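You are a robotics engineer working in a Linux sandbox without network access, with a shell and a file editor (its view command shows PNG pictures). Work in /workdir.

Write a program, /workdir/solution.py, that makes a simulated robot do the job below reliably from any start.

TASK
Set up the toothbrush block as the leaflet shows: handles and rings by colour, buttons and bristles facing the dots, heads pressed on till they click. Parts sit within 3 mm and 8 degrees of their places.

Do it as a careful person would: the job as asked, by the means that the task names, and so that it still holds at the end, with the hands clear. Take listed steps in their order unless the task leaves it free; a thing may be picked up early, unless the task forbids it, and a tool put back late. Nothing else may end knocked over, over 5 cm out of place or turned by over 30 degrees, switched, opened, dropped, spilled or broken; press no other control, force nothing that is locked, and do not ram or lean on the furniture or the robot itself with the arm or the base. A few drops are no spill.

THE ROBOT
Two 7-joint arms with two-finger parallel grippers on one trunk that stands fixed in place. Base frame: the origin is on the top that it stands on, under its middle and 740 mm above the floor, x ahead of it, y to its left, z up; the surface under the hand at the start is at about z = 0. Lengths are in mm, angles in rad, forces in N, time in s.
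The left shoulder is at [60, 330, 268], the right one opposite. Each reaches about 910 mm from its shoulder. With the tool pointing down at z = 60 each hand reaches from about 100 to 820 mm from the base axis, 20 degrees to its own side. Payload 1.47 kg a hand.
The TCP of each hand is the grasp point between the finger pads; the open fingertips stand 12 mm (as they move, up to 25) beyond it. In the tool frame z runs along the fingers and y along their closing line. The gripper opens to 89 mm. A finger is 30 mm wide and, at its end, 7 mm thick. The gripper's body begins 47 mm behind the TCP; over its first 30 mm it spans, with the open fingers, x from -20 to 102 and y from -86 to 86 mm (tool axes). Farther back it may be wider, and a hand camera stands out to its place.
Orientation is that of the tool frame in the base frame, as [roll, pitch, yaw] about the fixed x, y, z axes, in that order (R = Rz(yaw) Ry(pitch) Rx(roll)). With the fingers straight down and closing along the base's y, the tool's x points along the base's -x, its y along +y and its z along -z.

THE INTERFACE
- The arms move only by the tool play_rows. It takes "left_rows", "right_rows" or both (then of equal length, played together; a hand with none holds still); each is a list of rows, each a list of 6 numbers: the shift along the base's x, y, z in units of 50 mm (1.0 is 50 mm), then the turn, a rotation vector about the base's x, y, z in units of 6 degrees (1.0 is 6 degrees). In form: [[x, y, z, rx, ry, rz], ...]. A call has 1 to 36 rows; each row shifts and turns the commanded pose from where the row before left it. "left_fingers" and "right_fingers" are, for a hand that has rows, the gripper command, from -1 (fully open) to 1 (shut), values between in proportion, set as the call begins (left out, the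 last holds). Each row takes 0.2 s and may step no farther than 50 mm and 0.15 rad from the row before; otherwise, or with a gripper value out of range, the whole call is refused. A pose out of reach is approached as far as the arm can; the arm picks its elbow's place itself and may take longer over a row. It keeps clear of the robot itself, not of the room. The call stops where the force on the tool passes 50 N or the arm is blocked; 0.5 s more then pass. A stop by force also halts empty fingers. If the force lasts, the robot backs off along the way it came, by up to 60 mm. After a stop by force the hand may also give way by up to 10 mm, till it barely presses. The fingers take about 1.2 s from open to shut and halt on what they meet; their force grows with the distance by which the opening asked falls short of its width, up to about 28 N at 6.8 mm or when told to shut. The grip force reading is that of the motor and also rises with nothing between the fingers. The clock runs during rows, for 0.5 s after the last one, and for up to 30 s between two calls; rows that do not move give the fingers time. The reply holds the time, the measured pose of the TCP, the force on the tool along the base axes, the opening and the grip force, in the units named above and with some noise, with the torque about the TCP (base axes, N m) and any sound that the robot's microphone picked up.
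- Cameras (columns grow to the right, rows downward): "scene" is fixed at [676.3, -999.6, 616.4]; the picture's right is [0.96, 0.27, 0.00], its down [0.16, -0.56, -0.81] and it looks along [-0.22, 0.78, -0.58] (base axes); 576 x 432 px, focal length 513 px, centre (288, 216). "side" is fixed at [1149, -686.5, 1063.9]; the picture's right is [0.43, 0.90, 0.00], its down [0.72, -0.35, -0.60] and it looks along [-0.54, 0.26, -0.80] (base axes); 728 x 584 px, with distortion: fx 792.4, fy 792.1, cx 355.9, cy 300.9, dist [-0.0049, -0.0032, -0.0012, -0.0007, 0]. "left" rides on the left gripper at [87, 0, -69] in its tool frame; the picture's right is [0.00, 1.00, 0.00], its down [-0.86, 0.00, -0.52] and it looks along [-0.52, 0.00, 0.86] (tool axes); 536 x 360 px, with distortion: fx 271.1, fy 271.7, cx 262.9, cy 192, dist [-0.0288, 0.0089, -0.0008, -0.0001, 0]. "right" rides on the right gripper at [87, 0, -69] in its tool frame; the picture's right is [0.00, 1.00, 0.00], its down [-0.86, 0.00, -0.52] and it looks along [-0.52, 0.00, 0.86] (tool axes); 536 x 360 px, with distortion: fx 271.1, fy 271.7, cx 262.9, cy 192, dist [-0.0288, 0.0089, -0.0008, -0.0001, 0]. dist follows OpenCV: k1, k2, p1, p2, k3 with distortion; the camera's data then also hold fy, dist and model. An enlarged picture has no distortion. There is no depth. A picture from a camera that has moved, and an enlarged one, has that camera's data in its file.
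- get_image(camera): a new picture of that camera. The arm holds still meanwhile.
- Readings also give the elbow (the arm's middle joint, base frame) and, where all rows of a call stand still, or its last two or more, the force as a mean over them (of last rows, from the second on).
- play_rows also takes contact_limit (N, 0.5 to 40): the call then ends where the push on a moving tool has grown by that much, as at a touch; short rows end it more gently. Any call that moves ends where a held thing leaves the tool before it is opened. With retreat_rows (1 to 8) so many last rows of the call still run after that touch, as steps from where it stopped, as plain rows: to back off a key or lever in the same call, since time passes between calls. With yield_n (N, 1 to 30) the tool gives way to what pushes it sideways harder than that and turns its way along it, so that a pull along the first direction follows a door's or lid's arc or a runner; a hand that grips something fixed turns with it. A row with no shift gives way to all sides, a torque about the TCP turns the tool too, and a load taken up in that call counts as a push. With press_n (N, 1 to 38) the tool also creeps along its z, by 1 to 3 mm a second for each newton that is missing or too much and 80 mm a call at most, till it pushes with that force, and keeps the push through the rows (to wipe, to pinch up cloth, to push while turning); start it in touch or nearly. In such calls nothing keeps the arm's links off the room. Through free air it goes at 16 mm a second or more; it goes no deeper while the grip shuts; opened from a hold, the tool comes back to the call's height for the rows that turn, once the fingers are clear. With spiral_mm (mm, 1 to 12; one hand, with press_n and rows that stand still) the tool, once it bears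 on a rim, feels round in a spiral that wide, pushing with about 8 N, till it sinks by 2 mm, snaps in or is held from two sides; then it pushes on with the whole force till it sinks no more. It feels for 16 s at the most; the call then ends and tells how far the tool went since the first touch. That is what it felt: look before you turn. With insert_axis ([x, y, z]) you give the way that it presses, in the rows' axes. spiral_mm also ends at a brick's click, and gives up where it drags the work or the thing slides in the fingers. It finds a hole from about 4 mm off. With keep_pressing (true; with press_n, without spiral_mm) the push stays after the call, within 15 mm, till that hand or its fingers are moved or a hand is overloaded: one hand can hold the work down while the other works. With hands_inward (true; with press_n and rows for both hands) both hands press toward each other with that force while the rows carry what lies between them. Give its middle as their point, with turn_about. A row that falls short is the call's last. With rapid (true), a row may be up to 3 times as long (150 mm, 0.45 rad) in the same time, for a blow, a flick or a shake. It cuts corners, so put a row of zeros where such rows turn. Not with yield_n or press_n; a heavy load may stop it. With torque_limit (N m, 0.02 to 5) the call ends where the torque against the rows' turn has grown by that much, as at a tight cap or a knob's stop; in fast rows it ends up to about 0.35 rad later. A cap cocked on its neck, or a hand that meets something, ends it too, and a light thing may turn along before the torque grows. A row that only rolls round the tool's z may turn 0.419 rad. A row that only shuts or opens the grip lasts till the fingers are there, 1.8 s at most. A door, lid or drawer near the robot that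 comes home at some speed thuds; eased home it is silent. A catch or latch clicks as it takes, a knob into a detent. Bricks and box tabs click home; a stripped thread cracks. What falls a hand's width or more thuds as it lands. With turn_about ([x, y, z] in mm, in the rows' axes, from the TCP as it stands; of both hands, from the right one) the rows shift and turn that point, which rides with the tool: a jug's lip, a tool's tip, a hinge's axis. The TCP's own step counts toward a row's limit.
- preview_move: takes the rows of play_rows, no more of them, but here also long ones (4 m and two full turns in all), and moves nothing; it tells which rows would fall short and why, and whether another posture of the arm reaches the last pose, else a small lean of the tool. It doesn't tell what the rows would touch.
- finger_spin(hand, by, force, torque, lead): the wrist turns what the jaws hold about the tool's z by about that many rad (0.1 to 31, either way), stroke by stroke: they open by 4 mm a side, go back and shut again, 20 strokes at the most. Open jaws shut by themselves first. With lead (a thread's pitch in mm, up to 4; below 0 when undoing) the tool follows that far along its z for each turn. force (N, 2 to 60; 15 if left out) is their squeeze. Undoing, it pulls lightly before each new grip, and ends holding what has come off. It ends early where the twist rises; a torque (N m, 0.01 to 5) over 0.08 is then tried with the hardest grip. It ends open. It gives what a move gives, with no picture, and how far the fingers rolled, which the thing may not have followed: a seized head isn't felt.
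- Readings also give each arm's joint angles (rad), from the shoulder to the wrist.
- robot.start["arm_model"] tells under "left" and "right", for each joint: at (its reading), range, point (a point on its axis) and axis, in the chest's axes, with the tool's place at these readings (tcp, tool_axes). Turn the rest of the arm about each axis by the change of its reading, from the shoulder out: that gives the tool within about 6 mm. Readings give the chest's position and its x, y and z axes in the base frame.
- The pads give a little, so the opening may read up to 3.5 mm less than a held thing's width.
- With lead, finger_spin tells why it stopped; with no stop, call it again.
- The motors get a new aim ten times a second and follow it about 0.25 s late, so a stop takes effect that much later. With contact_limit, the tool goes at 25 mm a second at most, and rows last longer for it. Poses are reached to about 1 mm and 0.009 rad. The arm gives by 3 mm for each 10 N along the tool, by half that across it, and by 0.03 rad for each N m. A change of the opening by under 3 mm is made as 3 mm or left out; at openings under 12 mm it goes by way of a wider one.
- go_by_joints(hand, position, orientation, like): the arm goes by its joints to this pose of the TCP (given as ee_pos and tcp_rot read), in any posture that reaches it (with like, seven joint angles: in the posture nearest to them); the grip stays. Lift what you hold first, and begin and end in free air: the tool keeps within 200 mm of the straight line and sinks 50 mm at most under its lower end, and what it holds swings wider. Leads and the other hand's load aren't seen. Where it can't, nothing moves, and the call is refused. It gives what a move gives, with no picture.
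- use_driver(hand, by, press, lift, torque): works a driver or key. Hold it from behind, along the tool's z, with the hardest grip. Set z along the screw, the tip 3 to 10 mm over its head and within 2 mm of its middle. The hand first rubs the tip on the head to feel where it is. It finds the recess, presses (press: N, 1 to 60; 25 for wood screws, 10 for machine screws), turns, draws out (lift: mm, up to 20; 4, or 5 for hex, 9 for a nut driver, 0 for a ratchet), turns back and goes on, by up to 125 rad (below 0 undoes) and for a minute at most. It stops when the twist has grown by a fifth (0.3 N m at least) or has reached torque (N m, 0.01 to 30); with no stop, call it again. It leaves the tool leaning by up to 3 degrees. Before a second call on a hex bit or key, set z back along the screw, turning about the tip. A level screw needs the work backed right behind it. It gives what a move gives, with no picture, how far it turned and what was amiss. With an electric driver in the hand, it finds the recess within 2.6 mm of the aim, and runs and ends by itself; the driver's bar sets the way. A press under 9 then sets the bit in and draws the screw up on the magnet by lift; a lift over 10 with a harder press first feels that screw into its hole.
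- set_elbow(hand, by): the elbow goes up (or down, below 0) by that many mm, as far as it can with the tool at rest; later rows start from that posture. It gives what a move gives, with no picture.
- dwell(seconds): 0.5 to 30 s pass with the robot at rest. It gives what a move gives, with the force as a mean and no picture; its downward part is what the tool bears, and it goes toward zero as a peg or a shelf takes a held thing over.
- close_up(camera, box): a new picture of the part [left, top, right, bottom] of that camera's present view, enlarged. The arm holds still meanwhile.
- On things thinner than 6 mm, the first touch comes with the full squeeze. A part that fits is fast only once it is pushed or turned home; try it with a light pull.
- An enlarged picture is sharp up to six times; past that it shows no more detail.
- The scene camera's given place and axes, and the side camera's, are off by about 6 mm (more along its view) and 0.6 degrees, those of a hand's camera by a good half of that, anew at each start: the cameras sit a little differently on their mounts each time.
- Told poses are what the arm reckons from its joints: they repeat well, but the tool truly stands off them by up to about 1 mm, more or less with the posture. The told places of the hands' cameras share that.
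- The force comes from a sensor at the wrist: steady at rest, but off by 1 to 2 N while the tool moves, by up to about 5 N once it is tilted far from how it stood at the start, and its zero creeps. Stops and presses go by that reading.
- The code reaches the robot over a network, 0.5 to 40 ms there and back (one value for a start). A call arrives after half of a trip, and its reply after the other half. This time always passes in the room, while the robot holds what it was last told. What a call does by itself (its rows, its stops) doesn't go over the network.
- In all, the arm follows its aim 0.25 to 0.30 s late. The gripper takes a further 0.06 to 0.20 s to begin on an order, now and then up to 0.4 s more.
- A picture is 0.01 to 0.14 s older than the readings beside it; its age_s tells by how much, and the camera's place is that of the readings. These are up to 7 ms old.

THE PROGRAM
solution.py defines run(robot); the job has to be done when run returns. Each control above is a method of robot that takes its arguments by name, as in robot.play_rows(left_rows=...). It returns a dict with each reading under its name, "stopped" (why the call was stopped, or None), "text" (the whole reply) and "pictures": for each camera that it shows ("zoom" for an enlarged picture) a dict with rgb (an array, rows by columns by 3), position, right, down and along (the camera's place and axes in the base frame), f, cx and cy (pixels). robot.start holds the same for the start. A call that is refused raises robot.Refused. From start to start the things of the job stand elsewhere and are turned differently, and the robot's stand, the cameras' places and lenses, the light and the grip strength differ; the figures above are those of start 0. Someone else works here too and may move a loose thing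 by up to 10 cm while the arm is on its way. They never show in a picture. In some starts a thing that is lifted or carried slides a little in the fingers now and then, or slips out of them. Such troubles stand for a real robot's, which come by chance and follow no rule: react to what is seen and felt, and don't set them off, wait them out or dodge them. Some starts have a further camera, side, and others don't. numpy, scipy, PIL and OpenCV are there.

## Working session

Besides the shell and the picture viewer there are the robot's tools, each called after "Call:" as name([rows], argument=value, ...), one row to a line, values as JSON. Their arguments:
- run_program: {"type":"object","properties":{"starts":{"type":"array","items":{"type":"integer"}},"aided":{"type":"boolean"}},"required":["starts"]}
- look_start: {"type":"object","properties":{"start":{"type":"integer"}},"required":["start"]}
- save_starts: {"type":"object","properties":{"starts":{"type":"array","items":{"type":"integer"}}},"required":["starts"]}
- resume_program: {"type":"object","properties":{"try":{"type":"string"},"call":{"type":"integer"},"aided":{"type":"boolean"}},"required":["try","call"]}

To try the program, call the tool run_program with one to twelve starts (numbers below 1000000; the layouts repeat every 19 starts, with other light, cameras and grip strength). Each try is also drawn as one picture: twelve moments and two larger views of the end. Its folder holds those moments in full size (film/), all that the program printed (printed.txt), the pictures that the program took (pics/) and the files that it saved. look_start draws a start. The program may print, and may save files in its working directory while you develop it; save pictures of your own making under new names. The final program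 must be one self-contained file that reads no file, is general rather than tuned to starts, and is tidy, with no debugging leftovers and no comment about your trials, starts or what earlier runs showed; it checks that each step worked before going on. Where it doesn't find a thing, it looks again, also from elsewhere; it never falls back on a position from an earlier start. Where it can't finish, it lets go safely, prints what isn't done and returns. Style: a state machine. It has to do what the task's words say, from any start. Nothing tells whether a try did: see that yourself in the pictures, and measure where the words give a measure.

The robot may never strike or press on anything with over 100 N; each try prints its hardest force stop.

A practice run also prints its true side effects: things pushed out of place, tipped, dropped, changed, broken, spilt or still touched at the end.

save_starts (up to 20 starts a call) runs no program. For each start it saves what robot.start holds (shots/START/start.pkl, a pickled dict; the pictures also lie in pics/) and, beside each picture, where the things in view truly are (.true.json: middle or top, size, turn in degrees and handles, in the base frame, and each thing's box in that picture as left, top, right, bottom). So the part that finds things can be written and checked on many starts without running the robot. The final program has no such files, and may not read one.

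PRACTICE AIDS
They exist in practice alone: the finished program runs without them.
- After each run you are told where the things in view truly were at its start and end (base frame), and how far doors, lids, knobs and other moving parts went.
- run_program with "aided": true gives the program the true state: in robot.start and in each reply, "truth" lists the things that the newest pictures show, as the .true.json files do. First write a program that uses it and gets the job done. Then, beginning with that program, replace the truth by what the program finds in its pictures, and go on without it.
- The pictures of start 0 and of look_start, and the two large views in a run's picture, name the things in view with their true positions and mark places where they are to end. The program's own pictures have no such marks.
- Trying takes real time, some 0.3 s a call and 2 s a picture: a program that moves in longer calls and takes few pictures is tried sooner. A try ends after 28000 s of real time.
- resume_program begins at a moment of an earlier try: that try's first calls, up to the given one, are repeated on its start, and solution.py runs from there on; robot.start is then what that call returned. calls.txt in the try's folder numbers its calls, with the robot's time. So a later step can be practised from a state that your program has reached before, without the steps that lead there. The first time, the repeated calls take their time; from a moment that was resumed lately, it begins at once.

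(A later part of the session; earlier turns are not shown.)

```bash
cd /workdir && cat src/c_vision.py
```

```text
# --------------------------------------------------------------------------- pictures

PAINTS = ("teal", "pink", "green", "blue", "grey", "cool", "plain", "dark", "light")


def ramp(values, none, full):
    return np.clip((values - none) / (full - none), 0, 1)


class View:
    """A picture without distortion, with its camera's pose and the solids of the hand that shows in it."""

    def __init__(self, picture, mount=np.eye(4), opening=None):
        self.rgb = np.ascontiguousarray(picture["rgb"])
        self.focus = np.array([picture["f"], picture.get("fy", picture["f"])])
        self.centre = np.array([picture["cx"], picture["cy"]]) - 0.5
        self.size = np.array(self.rgb.shape[1::-1])
        if "dist" in picture:
            matrix = np.vstack([np.column_stack([np.diag(self.focus), self.centre]), UP])
            maps = cv2.initUndistortRectifyMap(matrix, np.array(picture["dist"], float), None, matrix,
                                               self.size.tolist(), cv2.CV_32FC1)
            self.rgb = cv2.remap(self.rgb, *maps, cv2.INTER_LINEAR, borderMode=cv2.BORDER_REPLICATE)
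        axes = np.column_stack([picture[axis] for axis in ("right", "down", "along")])
        self.told = frame(picture["position"], Rotation.from_matrix(axes).as_rotvec())
        self.pose = self.told @ mount
        self.tool = self.told @ inverse(LENS)
        self.fingers = [] if opening is None else [solid.at(self.tool) for solid in finger_solids(opening)]

    @property
    def eye(self):
        return self.pose[:3, 3]

    def project(self, points):
        seen = (points - self.eye) @ self.pose[:3, :3]
        return self.centre + self.focus * seen[..., :2] / np.maximum(seen[..., 2:], 1)

    def scale(self, point):
        """Pixels a millimetre."""
        return self.focus[0] / max((point - self.eye) @ self.pose[:3, 2], 30)

    def frames(self, pixels, border=3):
        return np.all((pixels > border) & (pixels < self.size - 1 - border), axis=-1)

    def sees(self, points, blockers=()):
        seen = self.frames(self.project(points))
        for solid in [*self.fingers, *blockers]:
            seen &= ~solid.hides(self.eye, points)
        return seen

    def in_front(self, blockers, point, radius):
        """Those of the solids that stand near the sight line to a point."""
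        line = np.linspace(self.eye, point, 24)
        return [solid for solid in blockers if solid.distance(line).min() < radius + 15]

    def tones(self):
        return cv2.GaussianBlur(np.log(self.rgb.astype(np.float32) + 25), (0, 0), 0.8)

    def paints(self):
        """One map for each of PAINTS; a step of 1 is a clear one, and above 0.5 a pixel may have that paint."""
        red, green, blue = np.moveaxis(np.log(cv2.GaussianBlur(self.rgb.astype(np.float32), (0, 0), 0.7) + 8), 2, 0)
        redder, yellower, warmth, light = red - green, green - blue, red - blue, (red + green + blue) / 3
        darker = (cv2.blur(light, (91, 91)) - light) / 0.3
        return np.dstack([
            ramp(-redder, -0.05, 0.3) * ramp(yellower + 0.5 * redder, 0.4, 0.15) * ramp(yellower, -0.1, -0.02),
            ramp(redder - yellower, 0.1, 0.3),
            ramp(-redder, 0.03, 0.2) * ramp(yellower + 0.35 * redder, -0.03, 0.06),
            ramp(-warmth, -0.14, 0.1) * ramp(redder, -0.6, -0.4),
            ramp(np.abs(warmth - 0.05), 0.4, 0.2) * ramp(np.percentile(red[::4, ::4], 75) - red, 0.1, 0.35),
            (0.48 - np.clip(warmth, -0.3, 0.8)) / 0.3,
            -np.abs(redder) / 0.3,
            0.5 + darker,
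            0.5 - darker]).astype(np.float32)

    def spots(self, pixels):
        """Rows and columns of the pixels nearest to these places."""
        places = np.clip(np.rint(pixels), 0, self.size - 1).astype(int)
        return places[..., 1], places[..., 0]


class Outline:
    """The edges of a thing that a view would show if it had a given pose."""

    def __init__(self, thing, pose, view, blockers=None, most=400):
        kind = thing.kind
        chosen, bounding = kind.showing(apply(inverse(pose), view.eye))
        points = apply(pose, kind.edges[chosen, 0])
        kept = np.arange(len(chosen)) if blockers is None else np.flatnonzero(view.sees(points, blockers))
        self.share = len(kept) / max(len(chosen), 1)
        kept = kept[np.linspace(0, len(kept) - 1, min(most, len(kept))).astype(int)]
        edges = kind.edges[chosen[kept]] @ pose[:3, :3].T
        self.view, self.points, self.bounding = view, points[kept], bounding[kept]
        self.owners = kind.owners[chosen[kept]]
        self.paints = np.array([thing.paint(piece.paint) for piece in kind.pieces])[self.owners]
        self.scale = view.scale(apply(pose, UP * kind.height / 2))
        self.pixels = view.project(self.points)
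        across = unit(view.project(self.points + 0.1 * edges[:, 1]) - self.pixels)[:, ::-1] * (1, -1)
        outward = view.project(self.points + 0.1 * (edges[:, 2] + edges[:, 3])) - self.pixels
        self.normals = across * np.where(np.sum(across * outward, 1) < 0, -1, 1)[:, None]

    def slopes(self, ways, pivot):
        """Pixels that each edge moves along its normal when the thing moves in each of the ways."""
        moves = ways[:, None, :3] + np.cross(ways[:, None, 3:], self.points - pivot)
        return 100 * np.sum((self.view.project(self.points + 0.01 * moves) - self.pixels) * self.normals, 2).T

    def support(self, slack, shifts=np.zeros((1, 3))):
        """How well the picture bears out each edge (-1 to 1) within a slack in mm, for each shift of the thing."""
        view, reach = self.view, self.normals * max(1.6, slack * self.scale)
        pixels = view.project(self.points + shifts[:, None])
        inside, outside = view.spots(pixels - reach), view.spots(pixels + reach)
        painted = np.clip(view.paints[(*inside, self.paints)] - view.paints[(*outside, self.paints)], -1, 1)
        contrast = np.minimum(np.abs(view.tones[inside] - view.tones[outside]).sum(-1) / 0.4, 1)
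        return np.where(self.bounding, 0.75 * painted + 0.25 * contrast, 0.4 * contrast) * view.frames(pixels)

    def offsets(self, slack):
        """Pixels along each edge's normal to the nearest clear step in the picture, and how clear that is."""
        if not len(self.points):
            return np.zeros((2, 0))
        reach = max(2.0, slack * self.scale)
        steps = np.arange(-np.ceil(reach) - 2, np.ceil(reach) + 2.1, 0.5)
        places = (self.pixels[:, None] + steps[:, None] * self.normals[:, None]).astype(np.float32)
        along = (self.normals[:, None, ::-1] * (1.5, -1.5)).astype(np.float32)
        tones = sum(cv2.remap(self.view.tones, places + side * along, None, cv2.INTER_LINEAR,
                              borderMode=cv2.BORDER_REPLICATE) for side in (-1, 0, 1)) / 3
        slope = length(tones[:, 4:] - tones[:, :-4]) / 2
        before, here, after, steps = slope[:, :-2], slope[:, 1:-1], slope[:, 2:], steps[3:-3]
        worth = ((here >= before) & (here > after)) * np.sqrt(here) * np.exp(-0.7 * (steps / reach) ** 2)
        best = np.arange(len(worth)), worth.argmax(1)
        fine = 0.25 * (after[best] - before[best]) / np.maximum(2 * here[best] - before[best] - after[best], 1e-6)
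        return steps[best[1]] + np.clip(fine, -0.5, 0.5), ramp(here[best], 0.012, 0.05) * (worth[best] > 0)


# --------------------------------------------------------------------------- fitting shapes to pictures

@dataclass
class Fit:
    pose: np.ndarray
    sharp: float    # the share of the outline that lies on edges of the picture
    painted: float  # how well the colours agree
    share: float    # the share of the outline that is in sight
    evidence: float  # the count of edges that speak for the pose, less those against it

    @property
    def worth(self):
        return self.sharp + self.painted


def freedom(shifts, turns=()):
    """Ways in which a pose may be off, as rows of shift and turn, each as long as that error is likely to be."""
    return np.array([(*shift, 0, 0, 0) for shift in shifts] + [(0, 0, 0, *turn) for turn in turns], float)


ON_TABLE = freedom([(10, 0, 0), (0, 10, 0), (0, 0, 0.3)], [(0, 0, 0.1)])
TIPPING = freedom([(10, 0, 0), (0, 10, 0), (0, 0, 0.3)], 0.1 * np.eye(3))
ANY_WAY = freedom(10 * np.eye(3), 0.15 * np.eye(3))


def nudged(pose, change, pivot):
    return frame(pivot + change[:3], change[3:]) @ frame(-pivot) @ pose


def grid(first, second, reach, step):
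    counts = np.arange(-round(reach / step), round(reach / step) + 1) * step
    return (counts[:, None, None] * unit(first) + counts[:, None] * unit(second)).reshape(-1, 3)


def outlines(thing, pose, views, blockers, most=400, biases=None):
    """A thing's outline in each view.  A bias is the shift by which one view disagrees with the others."""
    middle, radius = apply(pose, UP * thing.kind.height / 2), np.hypot(thing.kind.height / 2, thing.kind.radius)
    return [Outline(thing, shifted(pose, bias), view, view.in_front(blockers, middle, radius), most)
            for view, bias in zip(views, np.zeros((len(views), 3)) if biases is None else biases)]


def slide(thing, pose, views, blockers, ways, reach):
    """The best pose among shifts along the first two ways, from coarse to fine."""
    while reach > 1.2:
        step = max(reach / 7, 0.5)
        shifts = grid(ways[0, :3], ways[1, :3], reach, step)
        support = np.hstack([line.support(step, shifts) for line in outlines(thing, pose, views, blockers, 150)])
        worth = support.sum(1) / max(support.shape[1], 1) - 0.02 * length(shifts) / reach
        pose, reach = shifted(pose, shifts[worth.argmax()]), 1.5 * step
    return pose


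def fit(thing, pose, views, blockers=(), ways=ON_TABLE, reach=8.0, slacks=(2, 1.4, 1, 0.7, 0.45, 0.3)):
    """Draws a thing's outline onto the edges in the views."""
    pose = slide(thing, pose, views, blockers, ways, reach)
    wobble = 0.25 * (len(views) > 1)
    used = np.zeros(len(ways) + 3 * len(views))
    biases = used[len(ways):].reshape(-1, 3)
    for slack in slacks:
        lines = outlines(thing, pose, views, blockers, biases=wobble * biases)
        pivot = apply(pose, UP * thing.kind.height / 2)
        slopes = np.hstack([np.vstack([line.slopes(ways, pivot) for line in lines]),
                            block_diag(*(line.slopes(freedom(wobble * np.eye(3)), pivot) for line in lines))])
        offsets, clear = np.hstack([line.offsets(slack) for line in lines])
        spread = np.hstack([np.full(len(line.points), max(0.6, 0.3 * slack * line.scale)) for line in lines])
        change = np.zeros(len(used))
        for widen in (3, 2, 1, 1):
            weights = 0.15 * clear / (1 + ((offsets - slopes @ change) / (widen * spread)) ** 2) ** 2
            change = np.linalg.solve(slopes.T * weights @ slopes + np.eye(len(used)), slopes.T * weights @ offsets - used)
        used += change
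        pose = nudged(pose, change[:len(ways)] @ ways, pivot)
    return judge(pose, outlines(thing, pose, views, blockers, biases=wobble * biases))


def judge(pose, lines):
    sharp = painted = count = 0
    for line in lines:
        offsets, clear = line.offsets(0.6)
        sharp += clear * (np.abs(offsets) < max(1.0, 0.35 * line.scale)) @ line.bounding
        painted += np.maximum(line.support(1.0), line.support(2.6))[0] @ line.bounding
        count += line.bounding.sum()
    return Fit(pose, sharp / max(count, 12), painted / max(count, 12), max(line.share for line in lines),
               sharp + painted - 0.9 * count)


def attitudes(kind, pose):
    """Poses of a part that a coarse look cannot tell from this one."""
    if kind is RING:
        middle = frame(apply(pose, UP * kind.height / 2))
        tips = [np.zeros(3)] + [tip for tilt in range(18, 91, 18) for tip in circle(tilt * DEG, 0, 6 + tilt // 6)]
        return [middle @ frame(turn=tip) @ frame(-UP * kind.height / 2) for tip in tips]
    return [spun(pose, turn) for turn in np.arange(0, kind.period or DEG, 9 * DEG)]


def likely_attitudes(thing, pose, views, blockers, shifts):
    """Up to three unlike attitudes that the pictures bear out best, each with the best of the shifts."""
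    poses = np.array(attitudes(thing.kind, pose))
    counts = np.zeros((len(poses), len(shifts)))
    for row, turned in zip(counts, poses):
        for line in outlines(thing, turned, views, blockers):
            row += (line.support(1.0, shifts) - 0.3) @ line.bounding
    chosen = []
    for index in np.argsort(-counts.max(1)):
        if all(length(turn_between(other, poses[index])) > 25 * DEG for other in chosen):
            chosen.append(shifted(poses[index], shifts[counts[index].argmax()]))
    return chosen[:3]


def recognise(thing, pose, views, blockers=(), ways=ON_TABLE, reach=10.0):
    """Fits a part whose attitude is not yet known.  With several views, it may lie anywhere along the first one."""
    if len(views) == 1:
        pose, shifts = fit(thing, pose, views, blockers, ways[:2], reach).pose, grid(*np.eye(3)[:2], 3, 1)
    else:
        shifts = np.arange(-reach, reach + 1)[:, None] * unit(apply(pose, UP * thing.kind.height / 2) - views[0].eye)
    fits = [fit(thing, start, views, blockers, ways, 0) for start in likely_attitudes(thing, pose, views, blockers, shifts)]
    return max(fits, key=lambda seen: seen.evidence)


def search(thing, view, stances, blockers=(), most=3):
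    """The likeliest poses of a thing in a whole picture.  A stance is a pose at the origin that it may have."""
    kind, tile = thing.kind, 100.0
    cells = grid(*np.eye(3)[:2], tile / 2, kind.grain)
    tiles = grid(*np.eye(3)[:2], 9 * tile, tile)
    tiles = tiles[(tiles[:, 0] >= -tile) & view.frames(view.project(tiles + UP * kind.height / 2), -60)]
    marked = view.paints[..., thing.paint(kind.mark[0])] > 0.5
    found = []
    for middle in tiles:
        spots = {}
        for stance in stances:
            mark = apply(stance, kind.mark[1])
            if (height := round(mark[2])) not in spots:
                pixels = view.project(middle + cells + UP * height)
                shifts = cells[marked[view.spots(pixels)] & view.frames(pixels)]
                spots[height] = shifts[view.sees(middle + shifts + UP * height, blockers)] if len(shifts) else shifts
            if len(shifts := spots[height]):
                pose = shifted(stance, middle - mark * (1, 1, 0))
                line = Outline(thing, pose, view, most=70)
                support = line.support(0.8 * kind.grain, shifts) @ line.bounding / max(line.bounding.sum(), 35)
                found.append((support.max(), shifted(pose, shifts[support.argmax()])))
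    best = []
    for support, pose in sorted(found, key=lambda entry: -entry[0]):
        ends = apply(pose, [kind.mark[1], (0, 0, 0)])
        if support > 0.2 and all(length(ends - apply(other, [kind.mark[1], (0, 0, 0)])).max() > 20 for _, other in best):
            best.append((support, pose))
            if len(best) == most:
                break
    return best


def standing(kind, height=0.0):
    step = min(2.2 * kind.grain / kind.radius, np.pi / 4) if kind.radius > 20 else FULL_TURN
    return [upright(0, 0, height, yaw) for yaw in np.arange(0, kind.period or 1e-3, step)]


def fallen(kind):
    """The stances of a part that lies on its side or stands on its head."""
    centred, resting = frame(-UP * kind.height / 2), kind.solids[0].half[0]
    ways = circle(np.pi / 2, 0, 8 + int(1.6 * kind.height / kind.grain))
    lying = [spun(frame(UP * resting, way) @ centred, azimuth_of(way)) for way in ways]
    return lying + [frame(UP * kind.height, (np.pi, 0, 0))] * (kind in (COVER, BEAKER))


def settled(thing, pose):
    """A measured pose without the slight tilt and height that are only noise."""
    middle, half = apply(pose, UP * thing.kind.height / 2), thing.kind.height / 2
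    if tilt_of(pose) > (9 if thing.kind is RING else 4) * DEG:
        return pose
    level = min((0, HOLE_FLOOR, RACK_TOP, BLOCK_TOP), key=lambda z: abs(middle[2] - half - z))
    return upright(*middle[:2], level if abs(middle[2] - half - level) < 2.5 else middle[2] - half, yaw_of(pose))
```

```bash
cd /workdir && cat src/d_motion.py src/e_eyes.py
```

```text
# --------------------------------------------------------------------------- moving the arms

CRUISE = 180.0      # fingers and loads pass over loose things at this height


class Arm:
    """One arm: its readings, and the calls that move it."""

    def __init__(self, robot, name):
        self.robot, self.name = robot, name
        chest = frame(robot.start["chest position"])
        chest[:3, :3] = np.array(robot.start["chest axes"]).T
        self.chain = Chain(robot.start["arm_model"][name], chest)
        self.mount = np.eye(4)      # the camera's true pose in its told one
        self.calibrated = False
        self.load = None            # the thing in the fingers
        self.load_pose = None       # its pose in the tool frame
        self.rest = None            # the posture in which it waits for the other arm
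        self.read(robot.start)

    def read(self, reply):
        self.reply = reply
        turn = Rotation.from_euler("xyz", reply[self.name + "_tcp_rot"]).as_rotvec()
        self.pose = frame(reply[self.name + "_ee_pos"], turn)
        self.joints = np.array(reply[self.name + "_joint angles"])
        self.opening = reply[self.name + "_grip_width"]

    def play(self, rows, **options):
        """Plays rows of shifts and turns; tells whether the call was stopped."""
        rows = np.array(rows, float) / np.repeat([50, 6 * DEG], 3)
        self.read(self.robot.play_rows(**{self.name + "_rows": rows.tolist()}, **options))
        return self.reply["stopped"] is not None

    def shift(self, by, turn=(0, 0, 0), step=20.0, **options):
        count = int(np.clip(np.ceil(max(length(by) / step, length(turn) / 0.08)), 1, 36))
        return self.play([np.hstack([by, turn]) / count] * count, **options)

    def move(self, goal, **options):
        """Goes straight to a pose.  A turn too small for the arm to make is left out."""
        turn = turn_between(self.pose, goal)
        return self.shift(goal[:3, 3] - self.pose[:3, 3], turn * (length(turn) > 0.011), **options)

    def glide(self, goal, **options):
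        if self.move(goal, **options) or length(goal[:3, 3] - self.pose[:3, 3]) > 4:
            raise Setback(f"the {self.name} hand did not get to its goal ({self.reply['stopped']})")

    def home_in(self, point, goal, within):
        """Nudges the tool till a point of its frame lies at the goal."""
        for _ in range(5):
            miss = goal - apply(self.pose, point)
            if length(miss) < within:
                break
            self.shift(miss * (1.0 if length(miss) > 1.5 else 0.7))

    def fingers(self, opening):
        order = float(np.clip(1 - 2 * opening / FULL_OPENING, -1, 1))
        self.play([np.zeros(6)], **{self.name + "_fingers": order})

    def swing(self, joints):
        """Goes by the joints, in legs so short that the tool stays near a straight line."""
        legs = int(np.ceil(max(np.abs(joints - self.joints)[:6].max(), 0.01) / 0.9))
        for posture in np.linspace(self.joints, joints, legs + 1)[1:]:
            pose = self.chain.forward(posture)[0][0]
            self.read(self.robot.go_by_joints(
                hand=self.name, position=pose[:3, 3].tolist(), like=posture.tolist(),
                orientation=Rotation.from_matrix(pose[:3, :3]).as_euler("xyz").tolist()))
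            if self.reply["stopped"]:
                raise Setback(f"the {self.name} arm was stopped on its way ({self.reply['stopped']})")

    def folded(self, bearing, wrist=np.pi / 2, height=400.0):
        """The posture with the hand drawn in, at that angle of the first joint."""
        azimuth = bearing * np.sign(self.chain.axes[0, 2])
        place = self.chain.shoulder * (1, 1, 0) + (230 * np.cos(azimuth), 230 * np.sin(azimuth), height)
        joints = self.chain.solve(shifted(tool_down(azimuth), place)[None])[0][0]
        joints[6] = wrist
        return joints

    def postures(self, poses, seed=None):
        """Postures for poses, and which are usable: not stretched, the camera off the forearm."""
        joints, sound = self.chain.solve(poses, seed)
        return joints, sound & (joints[:, 3] > 0.68) & (joints[:, 5] < 2.35) & (np.abs(joints[:, 4]) < 2.2)

    def link_balls(self, joints):
        """Spheres (n, m, 4) round upper arm, forearm and wrist."""
        points = self.chain.forward(joints)[1]
        shoulder, elbow, wrist = points[:, 1], points[:, 3], points[:, 4]
        middles = [(shoulder + elbow) / 2, elbow] + [elbow + part * (wrist - elbow) for part in (0.25, 0.5, 0.75, 1)]
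        radii = np.broadcast_to(np.array([100.0, 100, 90, 80, 75, 75])[:, None], (len(points), 6, 1))
        return np.concatenate([np.stack(middles, 1), radii], 2)

    def column(self):
        return post(68, 0, 330, *self.chain.shoulder[:2])

    def solids(self, joints):
        """The whole arm in a posture, as the other arm has to keep off it."""
        tool = self.chain.forward(joints)[0][0]
        hand = [box((-58, 45), (-90, 90), (-290, 26)), box((45, 115), (-18, 18), (-130, -62))]
        return ([self.column(), post(118, 150, 345, *self.chain.shoulder[:2])] + [solid.at(tool) for solid in hand]
                + [Solid(frame(ball[:3]), (0, 0, 0), pad=ball[3]) for ball in self.link_balls(joints)[0]])


def carried(poses, balls):
    """Spheres (m, 4) of a moving frame, at each of its poses (n, 4, 4)."""
    middles = balls[:, :3] @ np.swapaxes(poses[:, :3, :3], 1, 2) + poses[:, None, :3, 3]
    return np.concatenate([middles, np.broadcast_to(balls[:, 3:], (*middles.shape[:2], 1))], 2)


def gaps(balls, solids):
    """The least gap between each set of spheres (n, m, 4) and the solids, up to 50 mm."""
    least = np.full(len(balls), 50.0)
    middles = balls[..., :3].mean(1)
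    reach = (length(balls[..., :3] - middles[:, None]) + balls[..., 3]).max(1, initial=0)
    for solid in solids:
        near = np.flatnonzero(solid.distance(middles) - reach < least)
        if len(near):
            least[near] = np.minimum(least[near], (solid.distance(balls[near, :, :3]) - balls[near, :, 3]).min(1))
    return least


class Room:
    """Everything that an arm has to keep off, and the ways round it."""

    BEARINGS = circle(1, 0, 24)

    def __init__(self, arms, things):
        self.arms, self.things = arms, things
        self.limits = np.full(len(self.BEARINGS), np.inf)

    def other(self, arm):
        return self.arms[1 - self.arms.index(arm)]

    def fence(self, leaflet):
        """A wall may stand right behind the leaflet: the arms go no farther that way than it or their own sweep."""
        taken = np.vstack([apply(leaflet.pose, rectangle((-210, 210), (-96, 96), 0, 96))]
                          + [circle(235, 0, 24, *arm.chain.shoulder[:2]) for arm in self.arms])
        behind = self.BEARINGS @ leaflet.pose[:3, 1] > np.cos(25 * DEG)
        self.limits = np.where(behind, (taken @ self.BEARINGS.T).max(0), np.inf)

    def solids(self, arm, without=()):
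        other = self.other(arm)
        return (POLE + [arm.column()] + other.solids(other.joints if other.rest is None else other.rest)
                + [solid for thing in self.things if thing not in without for solid in thing.solids()])

    def clearance(self, arm, joints, hand, solids):
        """The least gap that the arm, with the spheres of its hand, keeps in each posture."""
        sets = carried(arm.chain.forward(joints)[0], hand), arm.link_balls(joints)
        ends = np.concatenate([sets[0][:, ::3], sets[1]], 1)
        to_wall = (self.limits - ends[..., :3] @ self.BEARINGS.T - ends[..., 3:]).min((1, 2), initial=50)
        apart = [solid for solid in solids if length((solid.pose[:3, 3] - arm.chain.shoulder)[:2]) > 1]
        return np.minimum(np.minimum(gaps(sets[0], solids), gaps(sets[1], apart)), to_wall + 15)

    def hand_balls(self, arm):
        balls = [BODY_BALLS, finger_balls(arm.opening)]
        if arm.load:
            balls.append(carried(arm.load_pose[None], arm.load.kind.balls())[0])
        return np.vstack(balls)

    def stations(self, arm, tools):
        """Postures for tool poses, and which of them the arm can take up with room to spare."""
        postures, usable = arm.postures(tools)
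        usable[usable] = self.clearance(arm, postures[usable], self.hand_balls(arm), self.solids(arm, [arm.load])) > 22
        return postures, usable

    def route(self, arm, goal):
        """Postures that lead to the goal high over the loose things, or None."""
        hand = self.hand_balls(arm)
        solids = self.solids(arm, [arm.load]) + [box((-2000, 2000), (-2000, 2000), (-100, CRUISE - 20))]
        ends = np.array([arm.joints, goal])
        at_ends = self.clearance(arm, ends, hand, solids)
        stops = [[], []]
        for side, (joints, pose) in enumerate(zip(ends, arm.chain.forward(ends)[0])):
            inward = unit((arm.chain.shoulder - pose[:3, 3]) * (1, 1, 0))
            higher = [shifted(pose, up * UP + back * inward) for up, back in ((70, 0), (150, 0), (110, 90), (150, -80))]
            postures, usable = arm.postures(np.array(higher), joints)
            stops[side] = [*postures[usable], arm.folded(joints[0], joints[6], 450)]
        nodes = [*ends, *stops[0], *stops[1]]
        firsts, lasts = range(2, 2 + len(stops[0])), range(2 + len(stops[0]), len(nodes))
        ways = [(0, *a, *b, 1) for a in [(), *((i,) for i in firsts), *((i, firsts[-1]) for i in firsts[:-1])]
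                for b in [(), *((i,) for i in lasts), *((lasts[-1], i) for i in lasts[:-1])]]
        checked = {}

        def free(a, b):
            if (a, b) not in checked:
                line = np.linspace(nodes[a], nodes[b], 3 + int(np.abs(nodes[a] - nodes[b]).max() / 0.04))
                allowed = np.minimum(18, (at_ends - 2 + 20 * np.abs(line[:, None] - ends)[..., :6].max(2)).min(1))
                checked[a, b] = np.all(self.clearance(arm, line, hand, solids) > allowed)
            return checked[a, b]

        def effort(way):
            return sum(0.3 + length((nodes[a] - nodes[b])[:6]) for a, b in zip(way, way[1:]))

        for way in sorted(ways, key=effort):
            if all(free(a, b) for a, b in zip(way, way[1:])):
                return [nodes[i] for i in way[1:]]
        return None

    def follow(self, arm, goal):
        if np.abs(goal - arm.joints).max() < 0.02:
            return
        route = self.route(arm, goal)
        if route is None:
            raise Setback(f"the {arm.name} arm finds no clear way")
        for joints in route:
            arm.swing(joints)

    def travel(self, arm, goal):
        """Takes an arm to a posture, once the other has made room."""
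        other = self.other(arm)
        if np.abs(other.rest - other.joints).max() > 0.15:
            self.follow(other, other.rest)
        self.follow(arm, goal)

    def choose_rests(self):
        """Each arm is to wait folded, turned as far from the things as it can."""
        places = np.array([thing.pose[:3, 3] for thing in self.things
                           if thing.pose is not None and thing.kind is not LEAFLET] + [np.zeros(3)])
        for arm in self.arms:
            best = -np.inf
            for way in (-1, 1):
                bearings = np.arange(arm.joints[0], way * 2.4, way * 0.1)
                postures = np.array([arm.folded(bearing) for bearing in [arm.joints[0], *bearings]])
                clear = self.clearance(arm, postures, self.hand_balls(arm), self.solids(arm)) > 20
                for joints in postures[np.logical_and.accumulate(clear)]:
                    spare = length((arm.chain.forward(joints)[0][0, :3, 3] - places)[:, :2]).min()
                    if min(spare, 340) > best:
                        best, arm.rest = min(spare, 340), joints


# --------------------------------------------------------------------------- looking

def in_sight(tools, points, blockers, opening):
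    """Which of the points (m, 3) a hand's camera sees from each tool pose (n, 4, 4)."""
    local = (points - tools[:, None, :3, 3]) @ tools[:, :3, :3]
    x, y, z = np.moveaxis(apply(inverse(LENS), local), -1, 0)
    seen = (np.abs(x) < 0.88 * z) & (np.abs(y) < 0.56 * z)
    for solid in finger_solids(opening):
        seen &= ~solid.hides(LENS[:3, 3], local)
    for solid in blockers:
        rows, columns = np.nonzero(seen)
        seen[rows, columns] = ~solid.hides((tools @ LENS)[rows, :3, 3], points[columns])
    return seen


class Eyes:
    """Takes the hands' cameras to where they see the things, and measures the things."""

    def __init__(self, robot, room):
        self.robot, self.room = robot, room

    def fixed(self):
        cameras = [camera for camera in self.robot.start["pictures"] if camera not in HANDS]
        return [View(self.robot.get_image(camera=camera)["pictures"][camera]) for camera in cameras]

    def wide(self, arm):
        time.sleep(0.3)
        return View(self.robot.get_image(camera=arm.name)["pictures"][arm.name], arm.mount, arm.opening)

    def zoom(self, arm, points, margin):
        """An enlarged picture of the points, with a margin in mm round them."""
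        picture = self.robot.start["pictures"][arm.name]
        size = np.array(picture["rgb"].shape[1::-1])
        seen = apply(inverse(arm.pose @ LENS @ arm.mount), points)
        pixels = picture["f"] * np.vstack([(seen[:, :2] + side) / np.maximum(seen[:, 2:], 20) for side in (-margin, margin)])
        pixels = np.clip(pixels + (picture["cx"], picture["cy"]), 0, size)
        half = size / 2 * np.clip((np.ptp(pixels, axis=0) / size).max(), 1 / 6, 0.95)
        middle = np.clip((pixels.min(0) + pixels.max(0)) / 2, half, size - half)
        time.sleep(0.3)
        reply = self.robot.close_up(camera=arm.name, box=np.hstack([middle - half, middle + half]).tolist())
        return View(reply["pictures"]["zoom"], arm.mount, arm.opening)

    def face(self, arm, thing, earlier=(), toward=(), elevation=55 * DEG):
        """Takes a camera to where it sees a thing, from another side than the earlier views or from a given one."""
        middle, tools, costs = thing.middle(), [], []
        sides = np.array([azimuth_of(view.eye - middle) for view in earlier])
        for azimuth, steep, height, aside in itertools.product(
                np.arange(0, 360, 15) * DEG, np.array([33, 45, 56, 68]) * DEG, (280, 350, 430), (0, -0.55, 0.55)):
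            eye = middle + (height - middle[2]) * (UP + np.array([np.cos(azimuth), np.sin(azimuth), 0]) / np.tan(steep))
            tool = tool_down(azimuth + aside)
            tools.append(shifted(tool, eye - apply(tool, LENS[:3, 3])))
            costs.append(length(eye - middle) / 200 + 1.5 * abs(steep - elevation) + 0.5 * abs(aside)
                         + 3 * min((wrapped(azimuth - side) ** 2 for side in toward), default=0)
                         + np.sum(np.maximum(2.0 - np.abs(wrapped(azimuth - sides)), 0) ** 2))
        tools, solids = np.array(tools), self.room.solids(arm, [thing, arm.load])
        costs = np.array(costs) + 6 * (1 - in_sight(tools, thing.corners(), solids, arm.opening).mean(1))
        self.go_to_cheapest(arm, *self.room.stations(arm, tools), costs)

    def go_to_cheapest(self, arm, postures, usable, costs):
        costs = costs + 0.1 * length(postures - arm.joints)
        for index in np.flatnonzero(usable)[np.argsort(costs[usable])][:8]:
            if self.room.route(arm, postures[index]) is not None:
                self.room.travel(arm, postures[index])
                return
        raise Setback(f"the {arm.name} camera has no place to look from")

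    def calibrate(self, arm, block):
        """Finds how a hand's camera sits on its mount, from views of the block from several sides."""
        views, blockers = [], self.room.solids(arm, [block])
        for _ in range(4):
            self.face(arm, block, views, elevation=68 * DEG)
            views.append(self.zoom(arm, block.corners(), 15 if views else 45))
            seen = fit(block, block.pose, views[-1:], blockers, reach=35, slacks=(4, 3, 2))
            if seen.painted < 0.45:
                raise Lost(block)
            block.pose = seen.pose
        poses = [fit(block, block.pose, [view], blockers, ANY_WAY, reach=20, slacks=(3, 2, 1.4, 1, 0.7, 0.5)).pose
                 for view in views]
        lines = [Outline(block, pose, view, blockers, 60) for pose, view in zip(poses, views)]

        def misses(values):
            found = [values[:6] / (40, 40, 40, 0.07, 0.07, 0.07)]
            for pose, line in zip(poses, lines):
                line.view.pose = line.view.told @ frame(values[:3], values[3:6])
                points = apply(upright(*values[6:8], 0, values[8]) @ inverse(pose), line.points)
                found.append((line.view.project(points) - line.pixels).ravel() / line.scale / 30)
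            return np.hstack(found)

        best = least_squares(misses, [*np.zeros(6), *block.pose[:2, 3], yaw_of(block.pose)], x_scale="jac")
        if np.sqrt(np.mean(best.fun[6:] ** 2)) * 30 > 1.2:
            raise Setback("the views of the block do not agree")
        arm.mount, arm.calibrated = frame(best.x[:3], best.x[3:6]), True
        block.pose = upright(*best.x[6:8], 0, best.x[8])

    def spot_large(self, thing, views):
        """Finds the leaflet or the block in whole pictures."""
        stances = [pose for pose in standing(thing.kind) if thing.kind is BLOCK or pose[0, 1] > -0.2]
        blockers = [solid for other in self.room.things for solid in other.solids()]
        fits = [fit(thing, pose, [view], reach=12, slacks=(6, 4, 3, 2))
                for view in views for _, pose in search(thing, view, stances, blockers)]
        fits = [seen for seen in fits if seen.share > 0.45 and seen.worth > 1.36]
        if fits:
            thing.pose = max(fits, key=lambda seen: seen.worth + 0.5 * seen.share).pose

    def spot_part(self, arm, view, thing, stances):
        """Looks for a part in a whole picture, and makes sure of it in an enlarged one."""
        blockers = self.room.solids(arm, [thing])
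        for support, pose in search(thing, view, stances, blockers):
            if support > 0.38:
                close = self.zoom(arm, apply(pose, thing.kind.corners), 14)
                seen = recognise(thing, pose, [close], blockers, TIPPING if thing.kind is RING else ON_TABLE)
                if self.plausible(thing, seen):
                    thing.pose = seen.pose
                    return

    def spot_rack(self, arm, rack, heads):
        """The rack runs on from the two heads on its first pegs, one way or the other."""
        ends = [head.pose[:3, 3] for head in heads]
        if abs(length(ends[1] - ends[0]) - 50) < 6:
            guesses = [upright(*a[:2], 0, azimuth_of(b - a)) for a, b in (ends, ends[::-1])]
            self.face(arm, heads[0], toward=yaw_of(guesses[0]) + np.array([-0.5, 0.5]) * np.pi, elevation=68 * DEG)
            view, blockers = self.wide(arm), self.room.solids(arm)
            rack.pose = max((fit(rack, guess, [view], blockers, reach=0) for guess in guesses), key=lambda seen: seen.sharp).pose

    def measure(self, arm, thing):
        """The pose of a part as seen from two sides, and for a handle also from the side of its button."""
        blockers, views, seen = self.room.solids(arm, [thing]), [], None
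        self.face(arm, thing)
        while True:
            views.append(self.zoom(arm, thing.corners(), 16))
            seen = recognise(thing, thing.pose, views, blockers, ANY_WAY if seen else TIPPING, 2 if len(views) > 2 else 16)
            if seen.worth < 0.85:
                raise Lost(thing)
            thing.pose, front = seen.pose, azimuth_of(-seen.pose[:3, 1])
            askew = min(abs(wrapped(azimuth_of(view.eye - thing.middle()) - front)) for view in views)
            if len(views) == 1:
                self.face(arm, thing, views)
            elif thing.kind is HANDLE and askew > 50 * DEG and len(views) < 5:
                self.face(arm, thing, toward=[front], elevation=40 * DEG)
            else:
                return seen.pose

    def touch_up(self, arm, thing):
        """Corrects a thing's place from where the camera is now."""
        view = self.zoom(arm, thing.corners(), 10)
        seen = fit(thing, thing.pose, [view], self.room.solids(arm, [thing]), ON_TABLE[:2], 6)
        if seen.share > 0.4:
            if seen.worth < 0.85 or length(seen.pose[:3, 3] - thing.pose[:3, 3]) > 5:
                raise Lost(thing)
            thing.pose = seen.pose

    def see_load(self, arm, base, mouth, felt):
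        """Finds how a held part sits in the fingers and, in the same picture, where its base is."""
        part = arm.load
        part.pose = arm.pose @ arm.load_pose
        views = [self.zoom(arm, np.vstack([part.corners(), mouth]), 12)]
        if part.kind.height > 80:
            views.append(self.zoom(arm, np.array([part.pose[:3, 3], mouth]), 40))
        (ahead, across, _), axis = arm.pose[:3, :3].T, part.pose[:3, 2]
        slip, drift = (0.02, 1.0) if felt else (3.0, 0.03)
        ways = freedom([across, slip * axis, drift * unit(np.cross(across, axis))], [0.01 * across, 0.003 * ahead, 0.004 * axis])
        seen = fit(part, part.pose, views, (), ways, 2 if felt else min(part.kind.height / 3, 16))
        if seen.sharp > 0.3:
            part.pose, arm.load_pose = seen.pose, inverse(arm.pose) @ seen.pose
        if base:
            seen = fit(base, base.pose, views, self.room.solids(arm, [base]), ON_TABLE[:2] / 10, 4)
            if seen.share > 0.15 and seen.sharp < 0.3:
                raise Lost(base)
            base.pose = seen.pose

    def plausible(self, thing, seen):
        middle = apply(seen.pose, UP * thing.kind.height / 2)
        taken = any(solid.distance(middle) < 2 for other in self.room.things if other is not thing for solid in other.solids())
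        return not taken and seen.share > 0.7 and seen.worth > 1.2

    def lookouts(self, near):
        """Goes from one place to the next that shows most of the table not yet seen; yields the arm that looks."""
        cells = grid(*np.eye(3)[:2], 900, 60) + 15 * UP
        shoulders = np.array([arm.chain.shoulder for arm in self.room.arms])
        cells = cells[(cells[:, 0] > -70) & (length(cells[:, None, :2] - shoulders[:, :2]).min(1) < 800)]
        wanted = np.exp(-length(cells - near) / 250)
        for _ in range(14):
            offers = []
            for arm in self.room.arms:
                places = np.vstack([circle(radius, 340, count, *arm.chain.shoulder[:2])
                                    for radius, count in ((250, 10), (390, 14), (530, 18))])
                tools = np.array([shifted(tool_down(azimuth), place) for place in places[places[:, 0] > 40]
                                  for azimuth in np.arange(0, 360, 45) * DEG])
                postures, usable = self.room.stations(arm, tools)
                clear = ramp(length(cells - (tools @ LENS)[:, None, :3, 3]), 800, 520) * usable[:, None]
                clear[usable] *= in_sight(tools[usable], cells, self.room.solids(arm), arm.opening)
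                offers.append(((clear @ wanted).max() * (1 if arm.calibrated else 0.4), arm, postures, usable, clear))
            gain, arm, postures, usable, clear = max(offers, key=lambda offer: offer[0])
            self.go_to_cheapest(arm, postures, usable, -5 * clear @ wanted / gain)
            wanted *= 1 - 0.85 * clear[np.argmin(length(postures - arm.joints))]
            yield arm
```

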